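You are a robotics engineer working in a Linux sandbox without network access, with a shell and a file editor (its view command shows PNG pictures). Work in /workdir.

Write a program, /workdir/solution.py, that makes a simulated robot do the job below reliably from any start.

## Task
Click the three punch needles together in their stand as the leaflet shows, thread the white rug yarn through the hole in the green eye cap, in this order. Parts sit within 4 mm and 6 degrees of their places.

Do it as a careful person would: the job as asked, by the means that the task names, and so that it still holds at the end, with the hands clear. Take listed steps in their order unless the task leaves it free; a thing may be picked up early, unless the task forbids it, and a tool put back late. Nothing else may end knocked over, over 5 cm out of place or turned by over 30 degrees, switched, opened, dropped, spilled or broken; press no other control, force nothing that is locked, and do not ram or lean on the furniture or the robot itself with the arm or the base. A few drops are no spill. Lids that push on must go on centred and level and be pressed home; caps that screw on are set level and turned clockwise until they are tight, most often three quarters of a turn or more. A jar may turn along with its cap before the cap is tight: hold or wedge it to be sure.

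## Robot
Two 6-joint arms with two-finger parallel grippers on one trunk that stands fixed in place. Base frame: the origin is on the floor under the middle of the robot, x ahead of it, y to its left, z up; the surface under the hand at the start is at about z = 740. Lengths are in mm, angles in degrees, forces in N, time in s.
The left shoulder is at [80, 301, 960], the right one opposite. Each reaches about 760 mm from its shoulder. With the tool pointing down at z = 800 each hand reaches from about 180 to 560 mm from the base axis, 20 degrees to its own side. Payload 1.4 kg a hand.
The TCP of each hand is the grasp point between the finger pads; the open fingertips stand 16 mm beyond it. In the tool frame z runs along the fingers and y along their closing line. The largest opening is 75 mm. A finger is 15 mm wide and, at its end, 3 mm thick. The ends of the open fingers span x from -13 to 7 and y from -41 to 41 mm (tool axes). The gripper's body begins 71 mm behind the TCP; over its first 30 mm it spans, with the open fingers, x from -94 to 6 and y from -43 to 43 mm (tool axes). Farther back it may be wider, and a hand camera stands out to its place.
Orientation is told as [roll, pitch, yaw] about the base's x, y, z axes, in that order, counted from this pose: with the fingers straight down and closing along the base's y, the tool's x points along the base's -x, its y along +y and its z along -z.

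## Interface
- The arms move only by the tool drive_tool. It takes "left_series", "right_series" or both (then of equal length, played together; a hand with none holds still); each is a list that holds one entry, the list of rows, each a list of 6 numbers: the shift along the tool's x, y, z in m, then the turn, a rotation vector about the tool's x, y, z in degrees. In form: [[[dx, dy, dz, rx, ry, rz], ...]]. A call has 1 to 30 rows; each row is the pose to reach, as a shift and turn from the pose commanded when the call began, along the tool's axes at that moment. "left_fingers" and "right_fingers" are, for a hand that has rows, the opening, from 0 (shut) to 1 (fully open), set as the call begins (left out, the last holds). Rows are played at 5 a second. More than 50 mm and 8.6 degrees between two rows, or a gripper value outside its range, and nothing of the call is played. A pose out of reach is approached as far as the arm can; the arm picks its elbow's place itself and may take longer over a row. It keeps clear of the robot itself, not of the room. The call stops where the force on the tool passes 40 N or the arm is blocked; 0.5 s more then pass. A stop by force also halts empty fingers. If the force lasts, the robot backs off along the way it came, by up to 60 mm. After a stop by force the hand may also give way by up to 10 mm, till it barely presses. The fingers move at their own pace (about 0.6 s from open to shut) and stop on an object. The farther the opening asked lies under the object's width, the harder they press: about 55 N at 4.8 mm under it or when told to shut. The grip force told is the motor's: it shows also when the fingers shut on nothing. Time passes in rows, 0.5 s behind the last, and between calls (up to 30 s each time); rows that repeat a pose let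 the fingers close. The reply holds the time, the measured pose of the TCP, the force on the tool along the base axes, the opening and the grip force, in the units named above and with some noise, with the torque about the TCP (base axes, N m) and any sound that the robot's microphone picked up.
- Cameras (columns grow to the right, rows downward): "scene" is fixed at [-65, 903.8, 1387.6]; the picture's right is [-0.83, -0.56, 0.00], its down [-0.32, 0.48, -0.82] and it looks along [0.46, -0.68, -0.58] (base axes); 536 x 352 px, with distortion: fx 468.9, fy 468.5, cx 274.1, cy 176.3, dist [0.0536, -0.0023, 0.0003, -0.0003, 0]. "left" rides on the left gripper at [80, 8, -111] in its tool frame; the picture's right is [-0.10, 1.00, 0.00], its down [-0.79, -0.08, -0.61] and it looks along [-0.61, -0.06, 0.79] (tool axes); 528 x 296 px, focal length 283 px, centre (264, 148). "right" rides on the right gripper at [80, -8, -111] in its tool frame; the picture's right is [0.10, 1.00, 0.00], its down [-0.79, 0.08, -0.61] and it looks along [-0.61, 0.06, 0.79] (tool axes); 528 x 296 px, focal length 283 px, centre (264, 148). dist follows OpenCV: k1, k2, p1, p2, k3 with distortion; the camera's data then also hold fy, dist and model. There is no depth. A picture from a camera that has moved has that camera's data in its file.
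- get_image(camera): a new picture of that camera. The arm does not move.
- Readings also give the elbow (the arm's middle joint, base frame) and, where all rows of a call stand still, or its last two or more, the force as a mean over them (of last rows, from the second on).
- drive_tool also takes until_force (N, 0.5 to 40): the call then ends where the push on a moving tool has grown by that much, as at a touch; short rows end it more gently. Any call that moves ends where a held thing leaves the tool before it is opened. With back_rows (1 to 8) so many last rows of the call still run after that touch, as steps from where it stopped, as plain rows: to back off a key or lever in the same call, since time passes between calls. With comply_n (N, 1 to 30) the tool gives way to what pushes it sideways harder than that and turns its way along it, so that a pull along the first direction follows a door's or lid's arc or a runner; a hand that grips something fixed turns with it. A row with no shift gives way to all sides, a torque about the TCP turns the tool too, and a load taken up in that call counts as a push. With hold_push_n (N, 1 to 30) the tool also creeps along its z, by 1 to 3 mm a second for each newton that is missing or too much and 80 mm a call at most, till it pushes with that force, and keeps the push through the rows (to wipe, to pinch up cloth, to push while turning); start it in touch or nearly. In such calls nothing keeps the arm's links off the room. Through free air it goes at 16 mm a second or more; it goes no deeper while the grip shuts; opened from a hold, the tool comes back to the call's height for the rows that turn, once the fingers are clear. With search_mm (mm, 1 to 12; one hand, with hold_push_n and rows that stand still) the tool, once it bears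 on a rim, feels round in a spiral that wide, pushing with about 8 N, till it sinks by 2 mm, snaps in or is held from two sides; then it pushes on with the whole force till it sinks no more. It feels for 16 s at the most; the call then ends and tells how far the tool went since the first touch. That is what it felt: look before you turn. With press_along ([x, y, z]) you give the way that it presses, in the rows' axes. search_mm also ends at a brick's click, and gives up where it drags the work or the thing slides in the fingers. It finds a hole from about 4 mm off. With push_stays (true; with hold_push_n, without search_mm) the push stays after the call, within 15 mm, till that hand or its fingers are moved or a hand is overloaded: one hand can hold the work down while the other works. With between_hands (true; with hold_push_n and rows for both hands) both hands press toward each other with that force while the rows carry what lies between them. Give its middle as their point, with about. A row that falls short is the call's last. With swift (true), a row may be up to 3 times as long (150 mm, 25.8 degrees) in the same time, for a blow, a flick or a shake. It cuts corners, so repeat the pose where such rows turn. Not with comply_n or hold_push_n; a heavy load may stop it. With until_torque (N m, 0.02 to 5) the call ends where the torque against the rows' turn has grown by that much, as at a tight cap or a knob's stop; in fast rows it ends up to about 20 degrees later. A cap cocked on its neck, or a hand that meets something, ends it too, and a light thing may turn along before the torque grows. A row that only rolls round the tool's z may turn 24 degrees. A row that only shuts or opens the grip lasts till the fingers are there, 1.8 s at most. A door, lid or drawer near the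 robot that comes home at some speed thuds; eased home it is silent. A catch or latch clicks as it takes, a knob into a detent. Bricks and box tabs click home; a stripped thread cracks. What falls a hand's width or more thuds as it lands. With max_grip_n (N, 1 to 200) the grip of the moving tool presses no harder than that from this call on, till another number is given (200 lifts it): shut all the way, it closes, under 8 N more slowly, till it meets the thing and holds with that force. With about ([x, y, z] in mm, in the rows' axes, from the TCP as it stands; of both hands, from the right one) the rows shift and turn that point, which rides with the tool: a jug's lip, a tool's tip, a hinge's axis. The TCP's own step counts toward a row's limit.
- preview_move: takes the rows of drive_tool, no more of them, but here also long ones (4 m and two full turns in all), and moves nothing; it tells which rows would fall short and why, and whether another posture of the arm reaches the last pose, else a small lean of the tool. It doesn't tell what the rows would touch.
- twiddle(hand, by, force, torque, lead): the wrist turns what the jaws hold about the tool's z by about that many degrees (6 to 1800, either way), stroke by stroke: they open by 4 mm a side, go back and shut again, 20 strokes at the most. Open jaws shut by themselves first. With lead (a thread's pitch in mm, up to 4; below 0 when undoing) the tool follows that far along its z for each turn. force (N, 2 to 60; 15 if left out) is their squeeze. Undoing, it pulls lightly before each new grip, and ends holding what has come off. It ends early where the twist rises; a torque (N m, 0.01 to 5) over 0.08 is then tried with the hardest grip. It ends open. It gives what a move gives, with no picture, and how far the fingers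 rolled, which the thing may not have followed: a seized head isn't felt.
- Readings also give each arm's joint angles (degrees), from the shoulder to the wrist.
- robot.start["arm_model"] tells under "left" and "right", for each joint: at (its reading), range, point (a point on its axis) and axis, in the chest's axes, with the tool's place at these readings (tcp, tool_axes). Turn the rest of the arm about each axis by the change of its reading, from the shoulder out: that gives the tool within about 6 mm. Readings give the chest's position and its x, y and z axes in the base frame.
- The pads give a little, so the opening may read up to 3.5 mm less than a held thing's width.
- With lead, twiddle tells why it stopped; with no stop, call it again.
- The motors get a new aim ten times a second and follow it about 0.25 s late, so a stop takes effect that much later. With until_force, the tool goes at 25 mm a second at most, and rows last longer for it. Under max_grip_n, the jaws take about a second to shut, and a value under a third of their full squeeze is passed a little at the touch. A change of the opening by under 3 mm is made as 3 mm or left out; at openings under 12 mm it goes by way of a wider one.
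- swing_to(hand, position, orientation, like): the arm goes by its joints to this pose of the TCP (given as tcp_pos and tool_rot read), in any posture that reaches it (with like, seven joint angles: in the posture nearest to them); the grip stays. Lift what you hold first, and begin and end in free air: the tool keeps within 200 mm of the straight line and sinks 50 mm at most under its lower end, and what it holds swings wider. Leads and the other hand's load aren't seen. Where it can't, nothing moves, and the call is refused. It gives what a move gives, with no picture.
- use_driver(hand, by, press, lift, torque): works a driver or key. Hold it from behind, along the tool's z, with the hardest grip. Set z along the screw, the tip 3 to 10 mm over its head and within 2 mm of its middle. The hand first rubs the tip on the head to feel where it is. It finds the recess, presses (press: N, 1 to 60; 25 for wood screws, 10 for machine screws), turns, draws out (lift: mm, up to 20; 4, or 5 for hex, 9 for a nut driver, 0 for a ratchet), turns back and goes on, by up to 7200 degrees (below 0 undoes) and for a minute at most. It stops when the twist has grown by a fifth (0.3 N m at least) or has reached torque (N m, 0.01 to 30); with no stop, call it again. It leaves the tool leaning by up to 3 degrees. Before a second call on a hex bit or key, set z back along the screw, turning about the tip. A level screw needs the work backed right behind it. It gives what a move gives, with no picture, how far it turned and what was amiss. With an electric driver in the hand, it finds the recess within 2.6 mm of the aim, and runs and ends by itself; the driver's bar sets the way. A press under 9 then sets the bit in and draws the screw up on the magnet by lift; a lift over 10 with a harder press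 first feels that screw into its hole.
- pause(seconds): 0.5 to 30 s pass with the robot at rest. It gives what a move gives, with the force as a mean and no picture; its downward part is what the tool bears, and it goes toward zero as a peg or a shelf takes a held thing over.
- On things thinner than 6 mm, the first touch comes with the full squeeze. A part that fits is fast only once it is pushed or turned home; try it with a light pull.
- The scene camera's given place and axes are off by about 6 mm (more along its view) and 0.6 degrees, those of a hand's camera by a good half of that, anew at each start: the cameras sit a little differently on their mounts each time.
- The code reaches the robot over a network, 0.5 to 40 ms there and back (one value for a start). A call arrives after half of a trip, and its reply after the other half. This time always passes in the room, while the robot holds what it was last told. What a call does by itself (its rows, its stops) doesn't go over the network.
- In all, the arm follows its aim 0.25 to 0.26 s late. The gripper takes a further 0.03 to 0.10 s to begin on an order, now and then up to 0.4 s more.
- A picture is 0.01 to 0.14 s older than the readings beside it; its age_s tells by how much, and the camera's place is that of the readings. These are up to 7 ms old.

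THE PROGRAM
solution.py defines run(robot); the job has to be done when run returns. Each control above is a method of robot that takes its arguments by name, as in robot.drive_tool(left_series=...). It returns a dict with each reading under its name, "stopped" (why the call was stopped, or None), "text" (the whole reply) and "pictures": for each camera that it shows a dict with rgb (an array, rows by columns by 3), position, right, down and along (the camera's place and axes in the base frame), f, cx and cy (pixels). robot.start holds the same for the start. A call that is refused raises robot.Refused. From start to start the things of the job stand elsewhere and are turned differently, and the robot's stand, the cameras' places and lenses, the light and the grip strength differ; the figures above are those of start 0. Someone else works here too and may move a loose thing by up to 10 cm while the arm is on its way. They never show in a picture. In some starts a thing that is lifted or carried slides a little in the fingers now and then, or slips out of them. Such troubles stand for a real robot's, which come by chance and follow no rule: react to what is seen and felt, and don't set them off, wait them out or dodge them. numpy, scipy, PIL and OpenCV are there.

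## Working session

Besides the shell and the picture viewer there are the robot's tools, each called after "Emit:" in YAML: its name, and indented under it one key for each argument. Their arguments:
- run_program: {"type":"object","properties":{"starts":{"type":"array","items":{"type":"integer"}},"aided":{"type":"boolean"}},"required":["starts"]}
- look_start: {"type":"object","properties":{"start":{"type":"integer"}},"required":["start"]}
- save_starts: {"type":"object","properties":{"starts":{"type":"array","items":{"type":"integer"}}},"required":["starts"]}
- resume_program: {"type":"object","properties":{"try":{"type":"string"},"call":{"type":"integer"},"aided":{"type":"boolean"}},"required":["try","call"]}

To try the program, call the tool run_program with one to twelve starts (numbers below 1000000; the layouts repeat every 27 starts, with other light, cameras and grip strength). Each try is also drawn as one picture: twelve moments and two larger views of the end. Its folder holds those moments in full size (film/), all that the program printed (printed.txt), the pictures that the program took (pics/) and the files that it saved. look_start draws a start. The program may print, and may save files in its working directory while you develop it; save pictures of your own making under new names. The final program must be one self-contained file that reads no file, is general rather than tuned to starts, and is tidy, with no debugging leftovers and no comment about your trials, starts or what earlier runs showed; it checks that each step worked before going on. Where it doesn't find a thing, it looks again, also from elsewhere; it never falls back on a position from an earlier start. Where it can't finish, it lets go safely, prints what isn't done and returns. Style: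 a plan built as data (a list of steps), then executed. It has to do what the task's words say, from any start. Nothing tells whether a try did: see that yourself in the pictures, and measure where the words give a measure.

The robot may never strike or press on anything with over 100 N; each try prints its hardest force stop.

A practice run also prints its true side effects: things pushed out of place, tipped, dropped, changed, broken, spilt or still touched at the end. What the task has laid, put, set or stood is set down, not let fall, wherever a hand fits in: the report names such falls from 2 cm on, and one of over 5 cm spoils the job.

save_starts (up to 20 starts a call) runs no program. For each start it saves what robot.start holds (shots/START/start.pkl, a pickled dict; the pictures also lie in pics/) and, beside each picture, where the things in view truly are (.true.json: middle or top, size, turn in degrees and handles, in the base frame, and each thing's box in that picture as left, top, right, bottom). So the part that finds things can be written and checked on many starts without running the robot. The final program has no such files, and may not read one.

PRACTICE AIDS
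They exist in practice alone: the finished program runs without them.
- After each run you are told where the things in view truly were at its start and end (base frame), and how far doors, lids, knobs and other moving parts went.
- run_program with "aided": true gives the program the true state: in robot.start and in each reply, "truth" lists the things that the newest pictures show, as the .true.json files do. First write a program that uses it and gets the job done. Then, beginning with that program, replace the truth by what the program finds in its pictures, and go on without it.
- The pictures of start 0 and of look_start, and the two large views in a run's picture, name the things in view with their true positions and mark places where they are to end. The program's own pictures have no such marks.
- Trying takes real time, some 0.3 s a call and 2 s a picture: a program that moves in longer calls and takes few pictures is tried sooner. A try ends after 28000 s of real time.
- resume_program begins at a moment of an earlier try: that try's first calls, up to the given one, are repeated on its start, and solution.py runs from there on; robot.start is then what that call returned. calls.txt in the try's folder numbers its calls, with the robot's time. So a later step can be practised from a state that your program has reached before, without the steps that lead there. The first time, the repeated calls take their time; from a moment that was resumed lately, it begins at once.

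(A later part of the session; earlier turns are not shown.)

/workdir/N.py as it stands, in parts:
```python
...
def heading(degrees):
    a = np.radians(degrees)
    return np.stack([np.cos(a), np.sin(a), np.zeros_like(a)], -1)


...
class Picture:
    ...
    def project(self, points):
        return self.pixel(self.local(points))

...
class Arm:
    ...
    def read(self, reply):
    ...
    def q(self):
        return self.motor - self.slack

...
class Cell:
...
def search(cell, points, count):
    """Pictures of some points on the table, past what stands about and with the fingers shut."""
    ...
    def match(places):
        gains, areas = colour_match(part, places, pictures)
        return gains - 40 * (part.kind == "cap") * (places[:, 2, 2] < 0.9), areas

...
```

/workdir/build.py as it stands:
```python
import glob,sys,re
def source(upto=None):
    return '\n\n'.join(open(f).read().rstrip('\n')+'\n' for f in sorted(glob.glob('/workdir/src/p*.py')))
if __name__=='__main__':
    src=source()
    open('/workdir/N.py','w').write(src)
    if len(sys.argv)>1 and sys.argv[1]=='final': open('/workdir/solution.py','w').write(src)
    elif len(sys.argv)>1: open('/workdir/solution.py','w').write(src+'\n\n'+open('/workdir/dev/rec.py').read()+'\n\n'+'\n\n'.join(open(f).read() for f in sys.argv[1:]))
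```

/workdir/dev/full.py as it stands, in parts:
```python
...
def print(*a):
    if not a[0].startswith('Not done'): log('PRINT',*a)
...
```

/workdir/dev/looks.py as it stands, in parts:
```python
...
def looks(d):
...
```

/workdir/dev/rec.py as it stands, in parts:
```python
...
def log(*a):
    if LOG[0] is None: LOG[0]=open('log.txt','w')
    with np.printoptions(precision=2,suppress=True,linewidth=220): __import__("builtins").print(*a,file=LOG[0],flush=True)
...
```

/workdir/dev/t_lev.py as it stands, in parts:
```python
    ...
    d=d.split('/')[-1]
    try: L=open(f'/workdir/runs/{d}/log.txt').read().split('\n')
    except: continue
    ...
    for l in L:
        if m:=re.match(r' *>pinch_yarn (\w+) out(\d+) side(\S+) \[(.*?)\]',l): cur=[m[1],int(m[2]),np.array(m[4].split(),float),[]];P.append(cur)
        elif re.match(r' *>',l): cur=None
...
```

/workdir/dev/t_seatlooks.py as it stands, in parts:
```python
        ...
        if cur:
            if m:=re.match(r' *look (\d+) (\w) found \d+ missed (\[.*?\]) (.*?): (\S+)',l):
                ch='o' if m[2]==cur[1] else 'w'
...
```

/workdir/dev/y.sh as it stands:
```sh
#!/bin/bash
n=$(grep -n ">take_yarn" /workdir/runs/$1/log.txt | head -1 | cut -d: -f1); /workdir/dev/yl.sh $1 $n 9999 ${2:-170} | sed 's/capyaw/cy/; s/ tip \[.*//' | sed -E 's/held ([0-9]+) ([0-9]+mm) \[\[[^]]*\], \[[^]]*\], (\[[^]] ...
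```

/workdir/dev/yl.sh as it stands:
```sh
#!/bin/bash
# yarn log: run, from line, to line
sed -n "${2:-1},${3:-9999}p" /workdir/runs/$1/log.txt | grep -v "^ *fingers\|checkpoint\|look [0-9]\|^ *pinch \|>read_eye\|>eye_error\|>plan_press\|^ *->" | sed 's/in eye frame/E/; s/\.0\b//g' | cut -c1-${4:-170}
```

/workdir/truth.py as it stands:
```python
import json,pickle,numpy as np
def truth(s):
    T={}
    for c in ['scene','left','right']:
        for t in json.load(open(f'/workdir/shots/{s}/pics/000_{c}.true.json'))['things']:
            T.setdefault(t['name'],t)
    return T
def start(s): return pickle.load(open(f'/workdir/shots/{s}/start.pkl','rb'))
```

View /workdir/v/m.png

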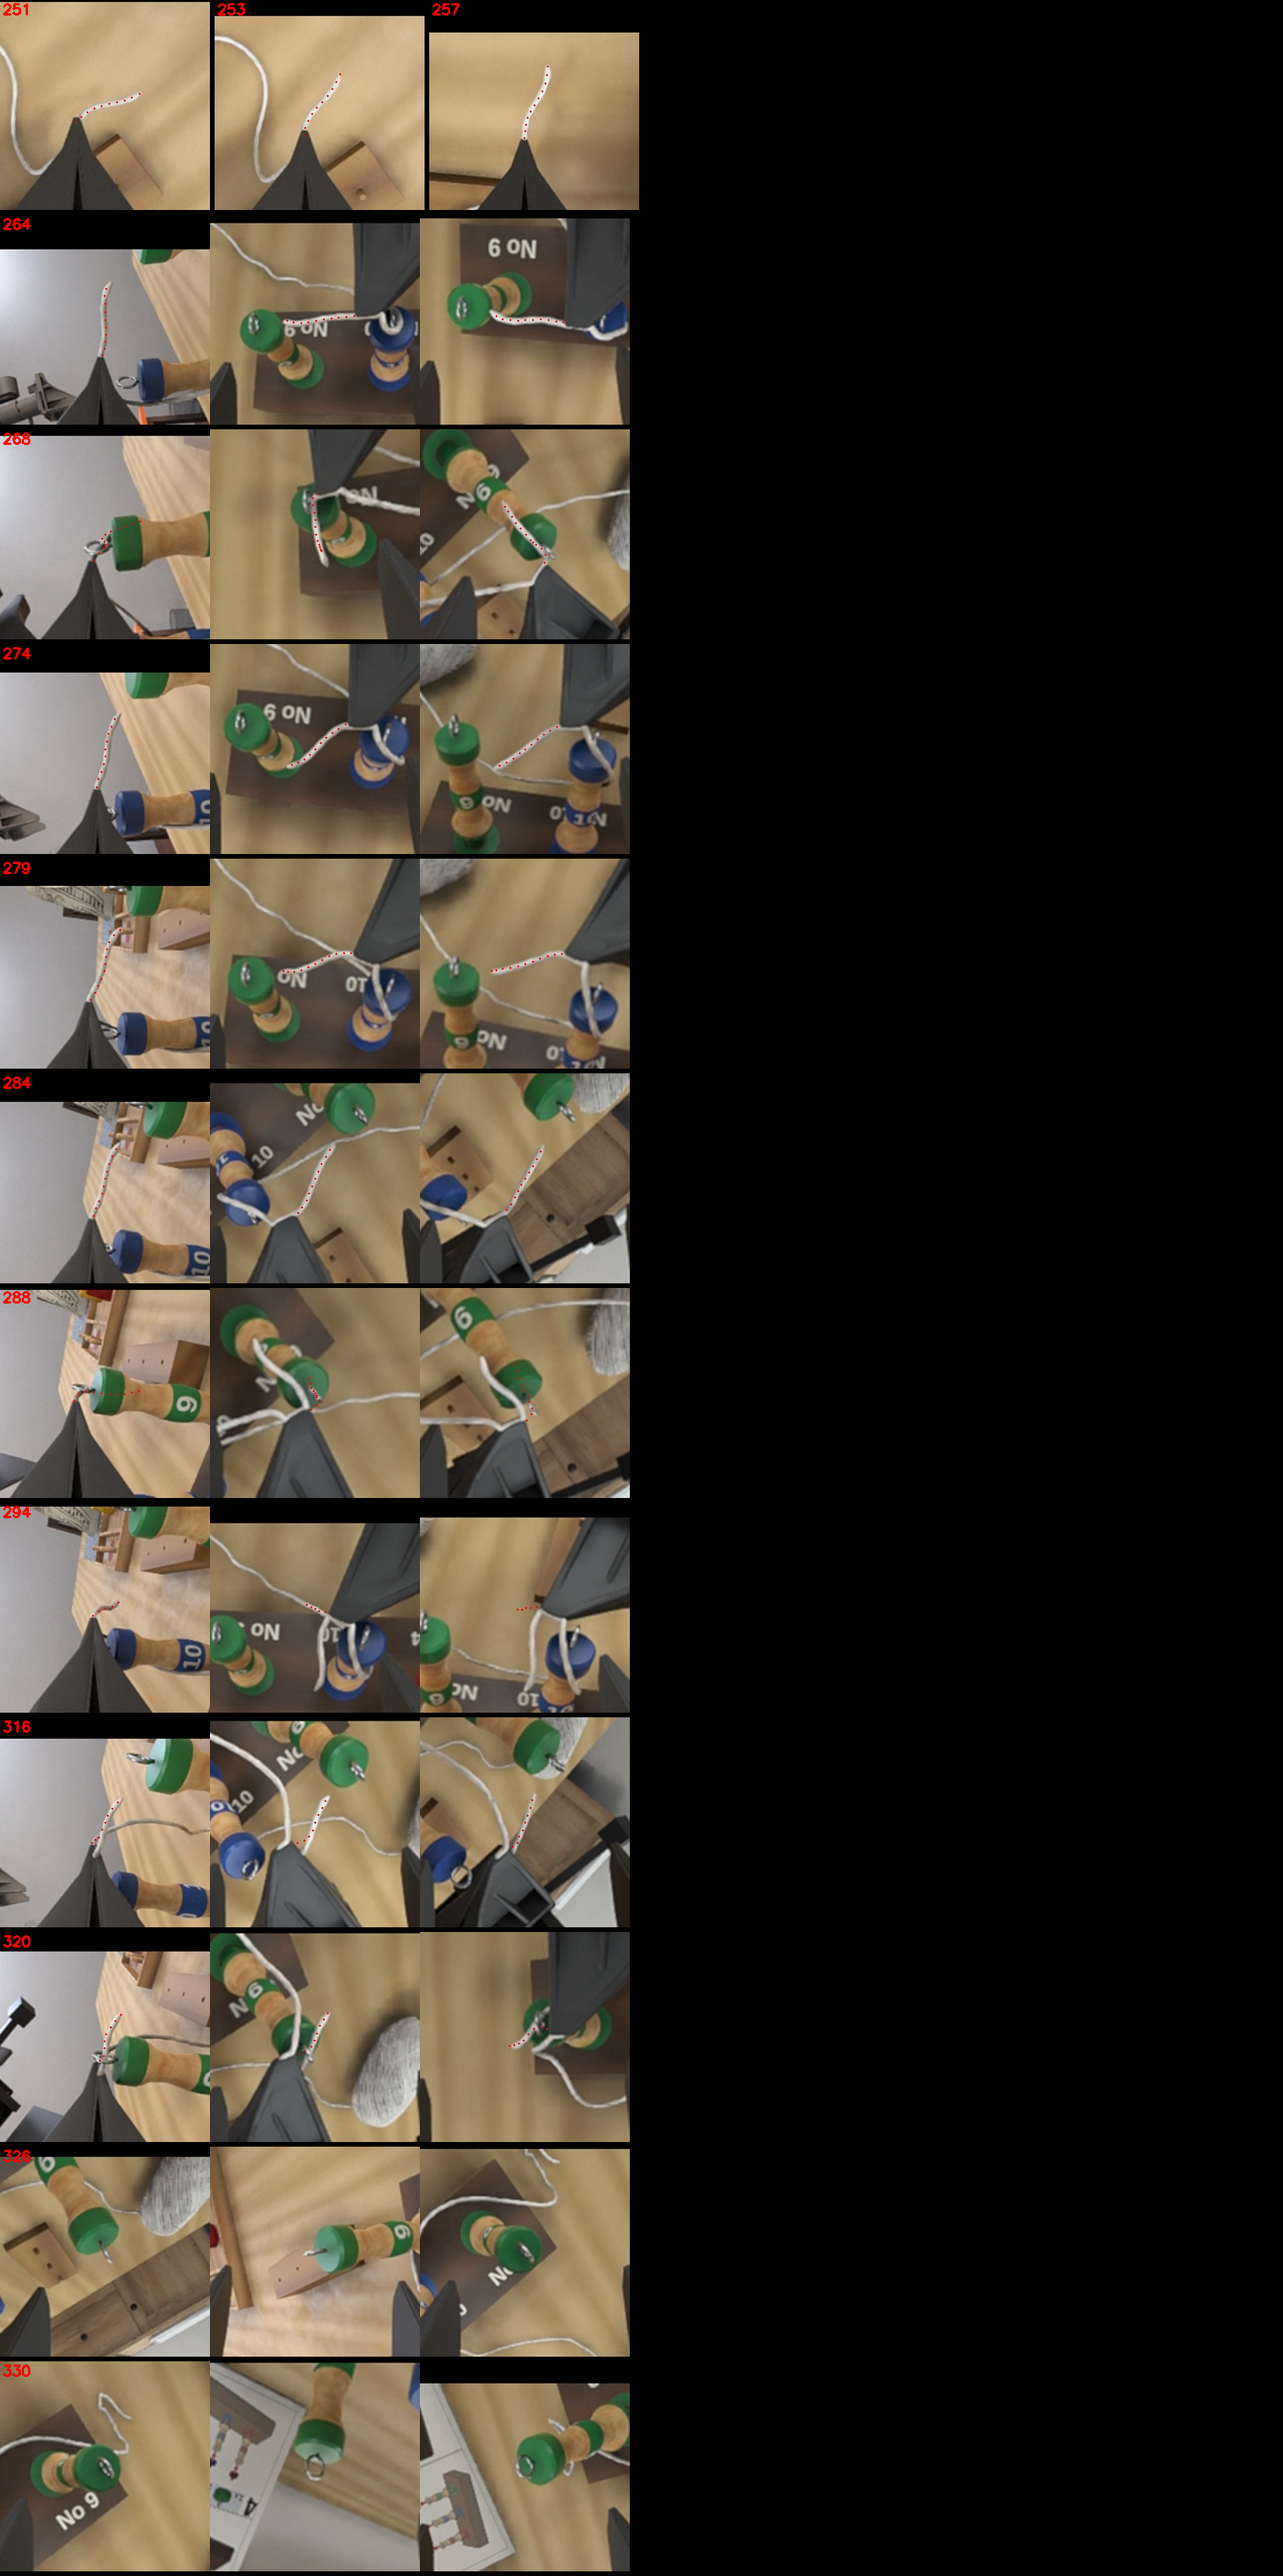

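```bash
cd /workdir; dev/y.sh 041_start133 150; echo; dev/y.sh 041_start109 150
```

```text
>take_yarn [call 848]
   feed left 0.88 ('in', 30)
   feed right 0.72 ('in', 85)
   yarn end [530. -47. 742.] dir -116 len 483
  >pinch_yarn right out38 side1 [ -1. -24.   7.] s0.21 [call 850]
     held 226 66mm [61.3, -29.1, -10.4] E [[215.8, 46.3, -107.9], [277.7, 52, -104.8]] cy 91
     held 228 66mm [62.3, -20.8, -10.8] E [[224.9, 55.3, -101.7], [284.5, 52.9, -99.4]] cy 91
  >lay_yarn [call 882]
   yarn end [398.  43. 742.] dir 71 len 534
  >pinch_yarn left out38 side1 [ 0. -0. -0.] s1.00 [call 928]
     held 246 68mm [5.3, 52.4, 14] E [[193.7, -115, -115.2], [176.4, -65.5, -115]] cy 91
     held 248 68mm [4.9, 52.1, 14] E [[199.7, -127.7, -107], [183.1, -78.3, -106.7]] cy 91
  >lay_yarn [call 952]
   yarn end [436.   4. 742.] dir -22 len 321
  >pinch_yarn left out38 side1 [ 0. -0. -0.] s1.00 [call 963]
     held 253 38mm [35.5, 23.6, 14] E [[184.3, -97.3, -109.8], [189.8, -60.5, -109.4]] cy 91
     held 255 62mm [52.6, 39.6, 14] E [[172.6, -104.3, -100.2], [183.1, -44.7, -99.3]] cy 91
>feed_yarn [call 985]
   feed left 0.19 ('in', 58)
   held 260 34mm [32.2, -0.1, 15.5] E [[54.8, 6.1, -7.1], [33.8, -4, -17.5]] cy 91
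   feed left 0.03 ('in', 17)
   held 265 38mm [1, -9.1, 11] E [[44, -6, -6.5], [46.6, -17.9, -4.9]] cy 91
   feed left 0.1 ('out', 37)
   held 270 36mm [40.5, 9.1, 17.5] E [[-44.3, 7.5, 0.4], [-15.2, -9, -9.4]] cy 91
   feed left 0.17 ('in', 21)
   held 275 46mm [36.6, -22.6, -9] E [[55.9, 7, 1.8], [41.3, -33.6, 14.4]] cy 91
   held 277 46mm [36.7, -23, -8.8] E [[55.9, 7, 1.8], [41.3, -33.9, 14]] cy 91
   held 279 46mm [37.5, -23.7, -9.3] E [[56.8, 5.2, 1.8], [41, -35, 14.2]] cy 91
   feed left 0.24 ('in', 24)
   held 284 38mm [43.2, 3.5, 14.9] E [[58.2, 22.2, -10.3], [24, 35.2, -10.4]] cy 91
  >push_in [call 1040]
   held 288 38mm [42.9, 4.9, 17.4] E [[3.4, -2.8, 1.3], [-30.4, 11, 0.4]] cy 91
>draw_yarn [call 1054]
  >hand_over [call 1054]
     take right 0.06 [-27.   6.   1.]
    >leave_yarn left [call 1054]
  >hanging_end [call 1057]
     through 292 None cy 82
     through 296 None cy 67
     through 297 None cy 67
     through 301 None cy 67
     through 302 None cy 67
PRINT Could not draw the yarn through the green eye: the yarn is not in the eye
>take_yarn [call 1084]
   feed left 0.48 ('in', 57)
   feed right 0.68 ('in', 88)
   yarn end [392. 297. 742.] dir -79 len 219
  >pinch_yarn left out38 side1 [ 0. -0.  0.] s1.00 [call 1111]
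     held 314 28mm [34, -5.3, 14] E [[-134.5, -117.2, -112.4], [-109.1, -105.8, -112.3]] cy -18
     held 316 28mm [34, -5.5, 14] E [[-138.3, -103.7, -104.4], [-113, -92.2, -104.2]] cy -18
>feed_yarn [call 1134]
   feed left 0.48 ('in', 21)
   held 321 28mm [22.5, 1.2, -8.8] E [[48.9, 2.7, 3.9], [32.7, -2.8, 25.7]] cy -18
   feed left 0.01 ('out', 23)
   held 326 26mm [27.3, -2, -2] E [[-42.9, 1.4, -14.7], [-18, 2.5, -8.7]] cy -18
  >push_in [call 1154]
   held 330 34mm [19.1, -21.5, 26.1] E [[-8.3, -1, -0.8], [-1.1, 22.4, -13.5]] cy -18
   feed left 0.31 ('in', 34)
   held 336 32mm [34.1, -11.6, 20.9] E [[44.2, 0.4, -7.8], [23.2, -18.2, -21.1]] cy -18
   feed left 0.04 ('in', 18)
   held 341 34mm [34.7, -10.1, 20.6] E [[44.6, 6.6, 15.6], [19, 2, -0.7]] cy -18
   feed left 0.1 ('in', 27)
   held 346 28mm [30.5, -10.7, 20.2] E [[44.5, 3.9, 13.6], [22.5, -2.1, -1]] cy -18
   feed left 0.12 ('in', 37)
   held 351 30mm [31.7, -11.7, 20.9] E [[42.6, -1, 10.3], [17.3, 0.6, -3]] cy -18
  >push_in [call 1215]
   held 355 28mm [11.4, -6.1, 38.2] E [[4.6, -1.9, 2.4], [3.1, 8.9, -20.6]] cy -18
  >lay_yarn [call 1235]
PRINT Could not push the yarn into the green eye: the yarn does not go into the eye
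>take_yarn [call 1242]
   feed left 0.73 ('in', 64)
   feed right 0.99 ('in', 84)
   yarn end [425.  17. 742.] dir -28 len 231
  >pinch_yarn right out38 side1 [-0.  0.  0.] s1.00 [call 1251]
     held 363 34mm [30.4, -24.1, 14] E [[-5.8, -197.7, -112.9], [26.1, -186.6, -112.7]] cy -18
     held 365 34mm [30.3, -24.1, 14] E [[1.3, -181.8, -99.8], [33.1, -170.7, -99.4]] cy -18
>feed_yarn [call 1281]
   feed right 0.34 ('in', 65)
   held 370 38mm [31.9, -24.6, 3.8] E [[47.6, 10.3, 16.3], [17.1, -8.2, 8.2]] cy -18
  >push_in [call 1290]
   held 374 38mm [29.5, -26.9, 4.6] E [[5.9, 4.1, 2.9], [-22.6, -15.1, -7.9]] cy -18
>draw_yarn [call 1309]
  >hand_over [call 1309]
     take left 0.93 [-13. -12.  -2.]
    >take_end left [call 1309]
    >leave_yarn right [call 1316]
     pull left 85 [-100.  -11.   -7.]
    >leave_yarn left [call 1321]
  >hanging_end [call 1325]
     through 380 [(50, [-12, 11, -43]), (70, [-12, -21, -52])] cy -18
   take left 0.21 [-15.  13. -21.]
   take right 0 [-11.   9. -10.]
  >take_end left [call 1337]
   pull left 65 [-76. -16. -52.]
  >leave_yarn left [call 1348]
  >hanging_end [call 1352]
     through 386 [(42, [-11, 17, -31]), (70, [-15, -22, -55])] cy -18
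   take left 0 [-10.  12. -14.]
   take right 0 [ -9.  10. -10.]

>take_yarn [call 791]
   feed left 0.24 ('in', 67)
   feed right 0.35 ('in', 78)
   yarn end [ 575. -198.  742.] dir -90 len 708
  >pinch_yarn right out38 side1 [-29.  16.   6.] s0.31 [call 794]
     held 218 36mm [32.9, 14.6, 25.7] E [[122.8, -362.9, -110.1], [134.1, -396.7, -111.6]] cy 173
     held 220 36mm [33.6, 13.1, 25.9] E [[130.8, -353.6, -99.9], [143.8, -386.9, -101.3]] cy 173
>feed_yarn [call 821]
   feed right 0 None
  >lay_yarn [call 821]
PRINT Could not push the yarn into the green eye: the yarn does not go into the eye
>take_yarn [call 829]
   feed left 0.28 ('in', 47)
   feed right 0.35 ('in', 87)
   yarn end [334. -80. 742.] dir -172 len 207
  >pinch_yarn right out38 side1 [-0. -0.  0.] s1.00 [call 834]
     held 225 36mm [40.8, 9.9, 14] E [[-99.9, -302.9, -110.1], [-134.7, -309.5, -109.8]] cy 173
     held 227 36mm [41.9, 6.1, 14] E [[-94.8, -318.4, -100.7], [-128.8, -328.9, -100]] cy 173
>feed_yarn [call 860]
   feed right 0.35 ('in', 88)
   held 232 34mm [40.1, 1.7, 15] E [[54.2, -8.9, -7.9], [22.5, 1.4, -8.7]] cy 173
  >push_in [call 868]
   held 236 38mm [12.3, -27, 34.9] E [[4.3, -3.8, 1.7], [6.8, 16, -26.5]] cy 173
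   feed right 0.28 ('out', 91)
   held 242 44mm [16.4, 16.1, -18] E [[-54.1, -1.4, 6.7], [-44.2, -32.7, -10.6]] cy 173
   held 244 0mm [6.7, -0, 14] E [[-54.1, -1.4, 6.8], [-54.1, -1.4, 6.8]] cy 173
   held 246 0mm [6.7, -0, 14] E [[-54.1, -1.3, 6.7], [-54.1, -1.3, 6.7]] cy 173
   feed right 0.27 ('out', 74)
   held 251 34mm [22.8, 18.7, -4.1] E [[-52.5, -1.3, 13], [-36.8, -21.9, -1.9]] cy 173
   feed right 0 None
  >lay_yarn [call 915]
PRINT Could not push the yarn into the green eye: the yarn does not go into the eye
>take_yarn [call 924]
   feed left 0.27 ('in', 67)
   feed right 0.34 ('in', 84)
   yarn end [350. -50. 742.] dir -143 len 462
  >pinch_yarn right out38 side1 [-0.  0.  0.] s1.00 [call 935]
     held 259 38mm [-6.1, -34, 14] E [[-100.1, -258.9, -113.6], [-88, -293.2, -113.8]] cy 173
     held 261 38mm [-6.4, -34, 14] E [[-100.7, -273.9, -106.5], [-88.4, -308.3, -106.7]] cy 173
>feed_yarn [call 957]
   feed right 0 None
  >lay_yarn [call 957]
PRINT Could not push the yarn into the green eye: the yarn does not go into the eye
>take_yarn [call 964]
   feed left 0.26 ('in', 68)
   feed right 0.37 ('in', 83)
   yarn end [311.  15. 742.] dir 176 len 111
  >pinch_yarn right out38 side1 [-16.   1.  -1.] s0.82 [call 966]
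     held 265 36mm [-2, -33.6, 14.1] E [[-137.5, -217, -110.3], [-161.5, -242, -110.7]] cy 173
     held 267 36mm [-1.9, -33.5, 14.1] E [[-151, -224.2, -99.9], [-175.1, -249, -100.4]] cy 173
>feed_yarn [call 989]
   feed right 0 None
  >lay_yarn [call 989]
PRINT Could not push the yarn into the green eye: the yarn does not go into the eye
>take_yarn [call 996]
   feed left 0.28 ('in', 66)
   feed right 0.37 ('in', 83)
   yarn end [372. -98. 742.] dir -44 len 36
  >pinch_yarn right out26 side1 [ 0. -0.  0.] s0.31 [call 999]
     held 271 22mm [28.2, -1.6, 14] E [[-109.6, -310.6, -111.3], [-90.9, -321.4, -111.4]] cy 173
     held 273 22mm [28.3, -1.4, 14] E [[-101.7, -297.5, -101], [-83.1, -308.4, -101.1]] cy 173
  >lay_yarn [call 1019]
   yarn end [323.  35. 742.] dir 128 len 372
  >pinch_yarn right out38 side1 [-28.  17.   1.] s0.46 [call 1028]
     held 277 22mm [7.6, -20.4, 18.9] E [[-137, -222.9, -111], [-158, -226.7, -110.5]] cy 173
     held 279 22mm [7.6, -20.4, 18.9] E [[-149.5, -231.4, -101.6], [-170.5, -235.1, -101.2]] cy 173
  >lay_yarn [call 1053]
   yarn end [320. 130. 742.] dir 141 len 201
  >pinch_yarn right out38 side1 [-17.   2.  -1.] s0.82 [call 1061]
     held 283 36mm [34.2, -16.3, 15.5] E [[-147.7, -122.8, -109.7], [-178.7, -113.1, -109.7]] cy 173
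     held 285 36mm [34.6, -16.9, 15.5] E [[-159.7, -132.7, -100.7], [-191.4, -123.2, -100.7]] cy 173
>feed_yarn [call 1085]
   feed right 0.03 ('out', 87)
   held 290 40mm [39.8, -4, -0.6] E [[-51.5, 7.3, 1.2], [-23.9, -15.2, -9.3]] cy 173
   feed right 0.04 ('out', 77)
   held 295 38mm [38.1, -10.4, 5.6] E [[-54.8, 18.1, 5.1], [-20.7, 9.6, 9.1]] cy 173
  >push_in [call 1104]
   held 299 36mm [28.1, 27.8, 16.2] E [[-5.7, 1, 3.8], [8.1, -4.4, -27.4]] cy 173
   feed right 0.06 ('out', 81)
   held 305 42mm [39.1, -12.2, 0.6] E [[-52.1, 10.2, 0.8], [-17.1, -4.5, 5.6]] cy 173
  >push_in [call 1133]
   held 309 36mm [39.8, -2.8, 11.6] E [[-2.8, 3, 6.2], [29.7, -4.3, -0.4]] cy 173
>draw_yarn [call 1150]
  >hand_over [call 1150]
     take left 0.81 [20. -1. -1.]
    >take_end left [call 1150]
    >leave_yarn right [call 1162]
     pull left 85 [100.   2. -23.]
    >leave_yarn left [call 1168]
  >hanging_end [call 1172]
     through 315 [(70, [18, -4, -53]), (70, [-31, 3, -61])] cy 173
>square_eye red cap [call 1183]
   eye error -0
>square_eye blue cap [call 1191]
   eye error 2
>square_eye green cap [call 1197]
   eye error -0
>check_yarn [call 1203]
  >hanging_end [call 1203]
     through 328 [(70, [19, -11, -54]), (70, [-31, -1, -61])] cy 173
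END calls 1214 cpu 303 fails 4 left 0 []
```

```bash
cd /workdir; dev/y.sh 041_start118 150; cd dev; export OMP_NUM_THREADS=1 OPENBLAS_NUM_THREADS=1; timeout 300 python3 t_push.py 041_start122 | cut -c1-110 | head -40
```

```text
>take_yarn [call 802]
   feed left 0.7 ('out', 32)
   feed right 0.73 ('out', 64)
   yarn end [ 663. -274.  742.] dir 61 len 96
  >pinch_yarn right out38 side1 [ -2. -12.  -1.] s0.74 [call 809]
     held 214 52mm [55.9, -15.2, 3] E [[-311, 240.5, -116.3], [-264.7, 255.3, -116.2]] cy 162
     held 216 48mm [56.1, -6, 3] E [[-310, 258.2, -105.3], [-263.4, 263.5, -105]] cy 162
  >lay_yarn [call 833]
   yarn end [ 597. -272.  742.] dir 58 len 462
  >pinch_yarn right out33 side1 [-29. -23.  -3.] s0.35 [call 845]
     held 222 20mm [26.2, 11.1, 5.4] E [[-337, 290.1, -111.6], [-338.6, 270.3, -111.2]] cy 162
     held 224 46mm [20.4, 37.6, 7.8] E [[-321.4, 294, -103.7], [-349.4, 267, -102.4]] cy 162
  >lay_yarn [call 872]
   yarn end [ 427. -153.  742.] dir 56 len 192
  >pinch_yarn right out38 side1 [-5.  1.  0.] s0.95 [call 882]
     held 229 34mm [40.2, -0.7, 15.2] E [[-140.6, 231.4, -110.1], [-134.4, 198, -110.2]] cy 162
     held 231 62mm [48.5, 28.7, 15.4] E [[-126, 234, -98.4], [-147.4, 187.7, -98.5]] cy 162
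>feed_yarn [call 907]
   feed right 0.77 ('out', 25)
   held 236 38mm [3.2, -16.3, 16.7] E [[-52.9, 3.8, 6.7], [-55.3, 18.1, -2.7]] cy 162
   feed right 0.85 ('out', 66)
   held 241 40mm [10, -21.2, 42.1] E [[-55.2, 4.2, 1.3], [-53, -13.2, -29.6]] cy 162
   feed right 0 None
  >lay_yarn [call 927]
PRINT Could not push the yarn into the green eye: the yarn does not go into the eye
>take_yarn [call 934]
   feed left 0.7 ('out', 51)
   feed right 0.71 ('out', 49)
   yarn end [296. -94. 742.] dir 168 len 108
  >pinch_yarn right out38 side1 [-0.  0.  0.] s0.20 [call 939]
     held 246 68mm [40.6, 47.2, 14] E [[-50.2, 182.4, -109.3], [-69.1, 127.5, -109.6]] cy 162
     held 248 68mm [28.1, 51.5, 14] E [[-38.3, 190.8, -98.1], [-68, 143.5, -97.9]] cy 162
  >lay_yarn [call 959]
   yarn end [ 391. -152.  742.] dir -1 len 357
  >pinch_yarn right out38 side1 [-0. -0.  0.] s1.00 [call 969]
     held 253 0mm [6.8, -0, 14] E [[-88.6, 216.8, -110.3], [-88.6, 216.8, -110.3]] cy 162
     held 255 0mm [6.8, -0, 14] E [[-102.1, 209.3, -100.8], [-102.1, 209.3, -100.8]] cy 162
   yarn end [ 365. -183.  742.] dir -111 len 405
  >pinch_yarn right out33 side1 [ 0. -0. -0.] s1.00 [call 999]
     held 259 44mm [21.1, 29.2, 14] E [[-109.1, 209.3, -111], [-105.6, 241.7, -111]] cy 162
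     held 261 60mm [-14.1, 17.8, 14] E [[-117.4, 196.7, -100.4], [-90.2, 200.6, -100.2]] cy 162
  >lay_yarn [call 1021]
   yarn end [ 373. -127.  742.] dir -130 len 402
  >pinch_yarn right out38 side1 [ 2. -2.  1.] s0.98 [call 1032]
     held 266 68mm [50.4, -22.2, 12.6] E [[-106.7, 154.2, -112.6], [-135.5, 193.1, -112.6]] cy 162
     held 268 68mm [50.7, -32.5, 12.6] E [[-91.3, 158.3, -102.6], [-130.3, 195.8, -102.4]] cy 162
  >lay_yarn [call 1057]
PRINT Could not take the end of the yarn: the end of the yarn cannot be taken
>take_yarn [call 1064]
   feed left 0.71 ('out', 62)
   feed right 0.71 ('out', 66)
   yarn end [375. -65. 742.] dir 116 len 309
  >pinch_yarn right out43 side1 [ 0. -0. -0.] s1.00 [call 1067]
     held 272 44mm [44.6, 16.8, 14] E [[-105.9, 157.8, -110.2], [-77.9, 127.3, -109.7]] cy 162
     held 274 42mm [43.1, 15.8, 14] E [[-98.5, 172.5, -100.3], [-71.4, 143.5, -99.8]] cy 162
>feed_yarn [call 1093]
   feed right 0.25 ('out', 72)
   held 279 50mm [37.5, -13.7, 35.9] E [[-60.3, -9.7, 6.4], [-38.5, -19, -26]] cy 162
   held 281 50mm [37.7, -13.4, 35.4] E [[-60.2, -8.6, 7.2], [-38.3, -18.5, -25.7]] cy 162
   held 283 52mm [37.7, -12.9, 35.9] E [[-59.3, -9.4, 8.1], [-38, -19, -25.4]] cy 162
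   feed right 0.28 ('out', 77)
   held 288 40mm [34.2, -20.4, 26.1] E [[-58.7, -6, 7.7], [-44.4, -10.5, -26.5]] cy 162
   feed right 0.04 ('out', 85)
   held 293 50mm [27.4, -27.4, 35] E [[-49.4, -4.4, 22.6], [-21.6, -12.3, -6.7]] cy 162
   held 295 50mm [27.1, -28.1, 35.3] E [[-49.4, -4.4, 22.6], [-21.7, -12.7, -7.4]] cy 162
   held 297 50mm [27.2, -28.2, 35.2] E [[-49.4, -4.4, 22.6], [-21.6, -12.5, -7.5]] cy 162
  >lay_yarn [call 1131]
PRINT Could not push the yarn into the green eye: the yarn does not go into the eye
>take_yarn [call 1138]
   feed left 0.65 ('out', 31)
   feed right 0.75 ('out', 69)
   yarn end [ 293. -234.  742.] dir -108 len 42
  >pinch_yarn right out32 side1 [0. 0. 0.] s1.00 [call 1141]
     held 301 44mm [48.7, -8, 14] E [[-48.5, 286.9, -107.9], [-50.2, 329.6, -107.8]] cy 162
     held 303 44mm [48.7, -6.9, 14] E [[-63.3, 286.9, -98.2], [-63.9, 329.3, -98.1]] cy 162
>feed_yarn [call 1162]
   feed right 0.59 ('out', 11)
   held 308 48mm [33.7, -1.3, 46.1] E [[-62.6, 5.5, 3.2], [-39.6, -7, -28.6]] cy 162
   feed right 0.53 ('out', 25)
   held 313 50mm [36.9, -12.5, 43.3] E [[-62.3, 5.4, 1.1], [-31.9, -3.4, -29.2]] cy 162
   feed right 0.6 ('out', 24)
   held 318 48mm [36.2, -11.7, 42.1] E [[-61, 5.4, 2], [-31.5, -4.2, -25.9]] cy 162
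  >lay_yarn [call 1193]
PRINT Could not push the yarn into the green eye: the yarn does not go into the eye
>take_yarn [call 1200]
   feed left 0.71 ('out', 61)
   feed right 0.73 ('out', 76)
   yarn end [ 291. -136.  742.] dir -163 len 222
  >pinch_yarn right out38 side1 [-0. -0.  0.] s1.00 [call 1203]
     held 322 62mm [25.8, 0.3, 14] E [[-37.2, 206.2, -108.3], [-37.9, 225.2, -108.1]] cy 162
     held 324 44mm [22.1, 16.6, 14] E [[-53.4, 203.6, -98.2], [-37.6, 219.8, -97.9]] cy 162
  >lay_yarn [call 1223]
   yarn end [ 305. -379.  742.] dir -107 len 162
  >pinch_yarn right out43 side1 [-0.  0.  0.] s0.20 [call 1233]
     held 329 38mm [43.3, -9.3, 14] E [[-103.5, 407.6, -107.4], [-107.1, 445.1, -107.1]] cy 162
     held 331 38mm [42.5, -11.6, 14] E [[-117, 408.3, -99.8], [-123.1, 445.4, -99.5]] cy 162
>feed_yarn [call 1254]
   feed right 0.53 ('out', 72)
   held 336 46mm [32.7, -19.3, 5.9] E [[-54.5, 6.8, 7.6], [-25.5, 13.5, -6.6]] cy 162
   held 338 46mm [33.2, -19.7, 5.7] E [[-54.4, 6.8, 6.6], [-24.9, 13.7, -6.8]] cy 162
   held 340 46mm [31.6, -19.1, 5.2] E [[-54.9, 4.8, 7.6], [-26.4, 14.3, -6.1]] cy 162
   feed right 0.63 ('out', 11)
   held 345 46mm [35, -13.7, 9.4] E [[-56.4, 5.6, 0.3], [-24.9, 7.9, 1.9]] cy 162
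   held 347 28mm [20, 8.4, -8.2] E [[-56.3, 5.6, -0.7], [-46.8, -3.3, 22.2]] cy 162
   held 349 34mm [23.7, 14.4, -5.9] E [[-56.3, 5.6, -0.7], [-45.8, -10.6, 21.1]] cy 162
   feed right 0 None
  >lay_yarn [call 1288]
PRINT Could not push the yarn into the green eye: the yarn does not go into the eye
>take_yarn [call 1295]
   feed left 0.68 ('out', 31)
   feed right 0.73 ('out', 72)
   yarn end [ 288. -133.  742.] dir 179 len 63
  >pinch_yarn left out43 side1 [-0. -0. -0.] s0.80 [call 1298]
     held 353 10mm [10, -9.3, 14] E [[-32.8, 217.2, -109.6], [-31.7, 207.4, -109.7]] cy 162
     held 355 54mm [59.3, -8.7, 14] E [[-25.4, 203.2, -103.3], [-68.8, 172.2, -103.9]] cy 162
   yarn end [ 298. -180.  742.] dir -85 len 96
  >pinch_yarn right out38 side1 [-0.  0.  0.] s0.80 [call 1331]
     held 359 32mm [14.4, -30.6, 14] E [[-26, 227.8, -108.3], [-44.7, 253.2, -108]] cy 162
     held 361 32mm [14.8, -30.4, 14] E [[-38.5, 236.8, -97.6], [-56.8, 262.4, -97.3]] cy 162
041_start122 264 right q [ 28.  63.  77. -51.  26. -80.] after [[-6.0, -2.0, 2.0], [0.0, 22.0, -25.0]]
     987 7 tip [-6.4 -0.2  4. ] root [-43.1   0.6   9. ] f [-4. -1.  2.]
     988 1 tip [-3.3 -0.5 -3.6] root [-39.9   0.7   2.6] f [-3. -1.  2.]
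     989 1 tip [-1.4 -1.2 -2.2] root [-38.1   0.2   2.6] f [-1. -0.  1.]
     990 1 tip [-2.6 -0.9 -0.8] root [-39.4   0.1   3.2] f [-5. -2.  3.]
     991 2 tip [ 1.6 -0.9 -0.9] root [-35.    0.6   5.1] f [ 1.  0. -1.]
     992 2 tip [ 6.2 -3.2 -0.6] root [-30.2  -0.7   5.7] f [-4. -1.  2.]
     993 1 tip [12.8 -3.4 -4.8] root [-23.6  -0.2   1.1] f [-4. -2.  2.]
     994 1 tip [15.6 -3.3 -0.9] root [-20.9   0.2   4.7] f [-4. -3.  2.]
     995 1 tip [22.3 -2.7 -0.9] root [-14.    1.4   5. ] f [-4. -2.  0.]
     996 1 tip [31.2 -3.8 -1.5] root [-5.4 -2.9  4.4] f [-8. -3.  3.]
     997 1 tip [30.3 -0.4 -3.5] root [-6.3 -0.3  2.6] f [-1. -1.  1.]
041_start122 284 right q [  33.   58.   90.  -56.   48. -100.] after [[-6.0, -4.0, 4.0], [5.0, -8.0, -28.0]]
     1036 6 tip [-5.6 -0.7  5.7] root [-40.8 -11.9  12. ] f [-3. -2.  2.]
     1037 1 tip [-3.6 -1.5 -3.6] root [-38.6 -12.3   4. ] f [-6. -4.  1.]
     1038 1 tip [-2.1  0.2 -0.4] root [-37.1 -10.7   7.1] f [-4. -2.  1.]
     1039 2 tip [ 2.3 -0.5 -1. ] root [-33.2  -9.8   6.7] f [ 1. -0. -1.]
     1040 2 tip [ 5.4  0.5 -4.3] root [-30.1  -8.4   3.6] f [-3. -3.  1.]
     1041 1 tip [12.7  3.4 -4. ] root [-22.8  -5.    4.5] f [-3. -3.  2.]
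     1042 1 tip [14.9  2.1 -2.9] root [-20.7  -5.9   5.4] f [-1. -0.  1.]
     1043 1 tip [21.3  5.9 -3.7] root [-13.7  -5.2   3.4] f [-4. -2.  3.]
     1044 1 tip [29.3  7.1 -7.1] root [-5.7 -3.5  0.9] f [-5. -4.  3.]
     1045 1 tip [30.3 10.2 -0.7] root [-4.7 -0.8  6.7] f [-3. -1.  1.]
     1046 1 tip [ 28.    9.6 -11.8] root [-6.7 -1.4 -3.2] f [2. 2. 2.]
     1047 1 tip [28.6  9.4 -6.2] root [-6.3 -1.7  1.5] f [ 3.  2. -2.]
041_start122 316 right q [  30.   63.   81.  -53.   34. -100.] after [[-4.0, 3.0, 2.0], [19.0, 11.0, -5.0]]
     1160 6 tip [-6.6 -1.6  3.3] root [-32.4  -2.9  11.9] f [-5. -2.  2.]
     1161 1 tip [-2.2 -2.  -2.2] root [-27.8  -2.9   7.1] f [-4. -3.  2.]
     1162 1 tip [-1.8  0.2  0.4] root [-27.2  -1.1  10.1] f [-3. -2.  2.]
     1163 2 tip [ 0.8 -1.2 -1.9] root [-24.5  -2.1   8.2] f [-2. -1.  1.]
     1164 1 tip [ 1.7 -1.6 -0.8] root [-23.7  -2.4   8.8] f [-4. -2.  2.]
     1165 1 tip [ 1.8 -1.7 -1.1] root [-23.5  -2.5   8.6] f [-4. -2.  2.]
     1166 1 tip [ 1.4 -1.5 -1.1] root [-24.   -2.3   8.7] f [-2. -1.  2.]
     1167 2 tip [ 3.7 -0.3 -3.4] root [-21.9  -0.9   5.7] f [-8. -5.  3.]
     1168 1 tip [11.1  0.3 -5.4] root [-14.5   0.3   3.8] f [-4. -2.  1.]
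     1169 1 tip [16.3  4.3 -3.9] root [-9.4  3.7  5. ] f [-6. -2.  3.]
     1170 1 tip [21.2  4.3 -4.8] root [-4.6  4.2  3.9] f [ 1. -1. -1.]
```

```bash
cd /workdir; python3 - <<'E'
from truth import *
t=truth(2)
for x in (t.values() if isinstance(t,dict) else t):
    if 'yarn' in x['name'] or 'green eye' in x['name']: print(x)
E
sed -n 1,200p dev/rec.py 2>/dev/null | head -40; grep -n "class Recorder" -A28 dev/trace.py dev/full.py build.py dev/*.py | head -60
```

```text
{'name': 'green eye cap', 'centre': [419.0, 291.0, 753.0], 'size': [25.0, 25.0, 26.0], 'yaw': 167.0, 'tilt': 0, 'foot_top_z': [740.0, 766.0]}
{'name': 'white rug yarn', 'centre': [625.0, -180.0, 742.0], 'corners': [[715.0, -125.0, 764.0], [614.0, -36.0, 741.0], [535.0, -292.0, 741.0], [646.0, -306.0, 741.0]], 'top_z': 772.0, 'box': [332, 215, 414, 332]}
import pickle,sys,time,traceback
sys.path.insert(0,'/workdir/dev')
class Recorder:
    """Logs every call and reply to rec.pkl."""
    def __init__(self,robot):
        self._r=robot;self.start=robot.start;self.Refused=robot.Refused;self._f=open('rec.pkl','wb');self.n=0
        pickle.dump(('start',{},dict(robot.start)),self._f)
    def __getattr__(self,name):
        def call(**kw):
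            r=getattr(self._r,name)(**kw);self.n+=1;self.last=r
            pickle.dump((name,kw,dict(r,pictures=None)),self._f);self._f.flush();return r
        return call
LOG=[None]
def log(*a):
    if LOG[0] is None: LOG[0]=open('log.txt','w')
    with np.printoptions(precision=2,suppress=True,linewidth=220): __import__("builtins").print(*a,file=LOG[0],flush=True)
class Pick(pickle.Pickler):
    def persistent_id(self,o):
        if isinstance(o,type) and globals().get(o.__name__) is o and o.__module__==Cell.__module__: return 'class:'+o.__name__
        if isinstance(o,Recorder): return 'robot'
class Unpick(pickle.Unpickler):
    def persistent_load(self,k): return self.robot if k=='robot' else globals()[k[6:]]
def checkpoint(cell,name,extra=None):
    with open(f'ck_{name}.pkl','wb') as f: Pick(f).dump((cell.robot.n,cell,extra))
    log('checkpoint',name,'call',cell.robot.n)
def restore(robot,path):
    u=Unpick(open(path,'rb'));u.robot=robot;n,cell,extra=u.load()
    if robot is not None: robot.n=n
    return cell,extra
def tname(n): return 'needle stand' if n=='stand' else n.replace(' point',' needle point').replace(' handle',' needle handle').replace(' cap',' eye cap')
def centre_of(name,T):
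    if name=='stand': return carry(T,[0,0,-23])
    st=THINGS[name].stages;return carry(T,[0,0,(st[:,0].min()+st[:,1].max())/2])
def overlay(cell,p,scale=2):
    im=cv2.resize(np.clip(p.rgb,0,255).astype(np.uint8),None,fx=scale,fy=scale,interpolation=cv2.INTER_CUBIC)
    for n in cell.known():
        T=cell.belief.place(n,p.postures)
        P=np.vstack([d.outline(carry(inverse(T),pos(p.place)))[0] for d in THINGS[n].drums]);P=carry(T,P);P=P[p.shows(P)]
        for u in p.project(P): cv2.circle(im,tuple(int(x) for x in np.round((u+.5)*scale-.5)),0,(255,255,0) if n in p.found else (255,0,255),-1)
    return im[...,::-1]
dev/rec.py:3:class Recorder:
dev/rec.py-4-    """Logs every call and reply to rec.pkl."""
dev/rec.py-5-    def __init__(self,robot):
dev/rec.py-6-        self._r=robot;self.start=robot.start;self.Refused=robot.Refused;self._f=open('rec.pkl','wb');self.n=0
dev/rec.py-7-        pickle.dump(('start',{},dict(robot.start)),self._f)
dev/rec.py-8-    def __getattr__(self,name):
dev/rec.py-9-        def call(**kw):
dev/rec.py-10-            r=getattr(self._r,name)(**kw);self.n+=1;self.last=r
dev/rec.py-11-            pickle.dump((name,kw,dict(r,pictures=None)),self._f);self._f.flush();return r
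dev/rec.py-12-        return call
dev/rec.py-13-LOG=[None]
dev/rec.py-14-def log(*a):
dev/rec.py-15-    if LOG[0] is None: LOG[0]=open('log.txt','w')
dev/rec.py-16-    with np.printoptions(precision=2,suppress=True,linewidth=220): __import__("builtins").print(*a,file=LOG[0],flush=True)
dev/rec.py-17-class Pick(pickle.Pickler):
dev/rec.py-18-    def persistent_id(self,o):
dev/rec.py-19-        if isinstance(o,type) and globals().get(o.__name__) is o and o.__module__==Cell.__module__: return 'class:'+o.__name__
dev/rec.py-20-        if isinstance(o,Recorder): return 'robot'
dev/rec.py-21-class Unpick(pickle.Unpickler):
dev/rec.py-22-    def persistent_load(self,k): return self.robot if k=='robot' else globals()[k[6:]]
dev/rec.py-23-def checkpoint(cell,name,extra=None):
dev/rec.py-24-    with open(f'ck_{name}.pkl','wb') as f: Pick(f).dump((cell.robot.n,cell,extra))
dev/rec.py-25-    log('checkpoint',name,'call',cell.robot.n)
dev/rec.py-26-def restore(robot,path):
dev/rec.py-27-    u=Unpick(open(path,'rb'));u.robot=robot;n,cell,extra=u.load()
dev/rec.py-28-    if robot is not None: robot.n=n
dev/rec.py-29-    return cell,extra
dev/rec.py-30-def tname(n): return 'needle stand' if n=='stand' else n.replace(' point',' needle point').replace(' handle',' needle handle').replace(' cap',' eye cap')
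dev/rec.py-31-def centre_of(name,T):
```

```bash
cd /workdir/dev; export OMP_NUM_THREADS=1 OPENBLAS_NUM_THREADS=1; cat > t_ends.py <<'E'
from looks import *
import re
ims=[]
for d in sys.argv[1:]:
    L=open(f'/workdir/runs/{d}/log.txt').read().split('\n');ev=[];last=None;end=None
    for i,l in enumerate(L):
        if m:=re.match(r' *look (\d+)',l): last=int(m[1])
        if m:=re.search(r'yarn end \[(.*?)\] dir (\S+)',l): end=(np.array(m[1].split(),float),float(m[2]),last)
        if m:=re.search(r'>pinch_yarn (\w+) out(\d+)',l):
            h=[re.search(r'held \d+ (\d+)mm',x) for x in L[i:i+14]];h=[x[1] for x in h if x][:2]
            if end: ev.append((*end,m[2],h))
            end=None
    want={e[2] for e in ev};LK={k:p for k,n,c,p,T in looks(d) if k in want}
    for e,dr,k,out,h in ev:
        p=LK[k];s=230/150;g=np.stack(np.meshgrid(np.arange(230),np.arange(230)),-1)/s-75
        c=e-25*heading(dr);P=c+np.dstack([-g[...,1],-g[...,0],0*g[...,0]]);u=p.project(P).astype(np.float32)
        im=cv2.remap(p.rgb.clip(0,255).astype(np.uint8)[...,::-1],u[...,0],u[...,1],cv2.INTER_CUBIC);q=(c-e)
        cv2.circle(im,(int((q[1]+75)*s),int((q[0]+75)*s)),7,(0,0,255),1);cv2.putText(im,f'{d[-3:]} {k} o{out} {"/".join(h)}',(2,14),0,.5,(255,0,0),2);ims.append(im)
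n=7;ims+=[0*ims[0]]*(-len(ims)%n)
cv2.imwrite('/workdir/v/m.png',np.vstack([np.hstack(ims[i:i+n]) for i in range(0,len(ims),n)]))
E
timeout 400 python3 t_ends.py 041_start122 041_start133 041_start109 041_start118
```

```text
(no output)
```

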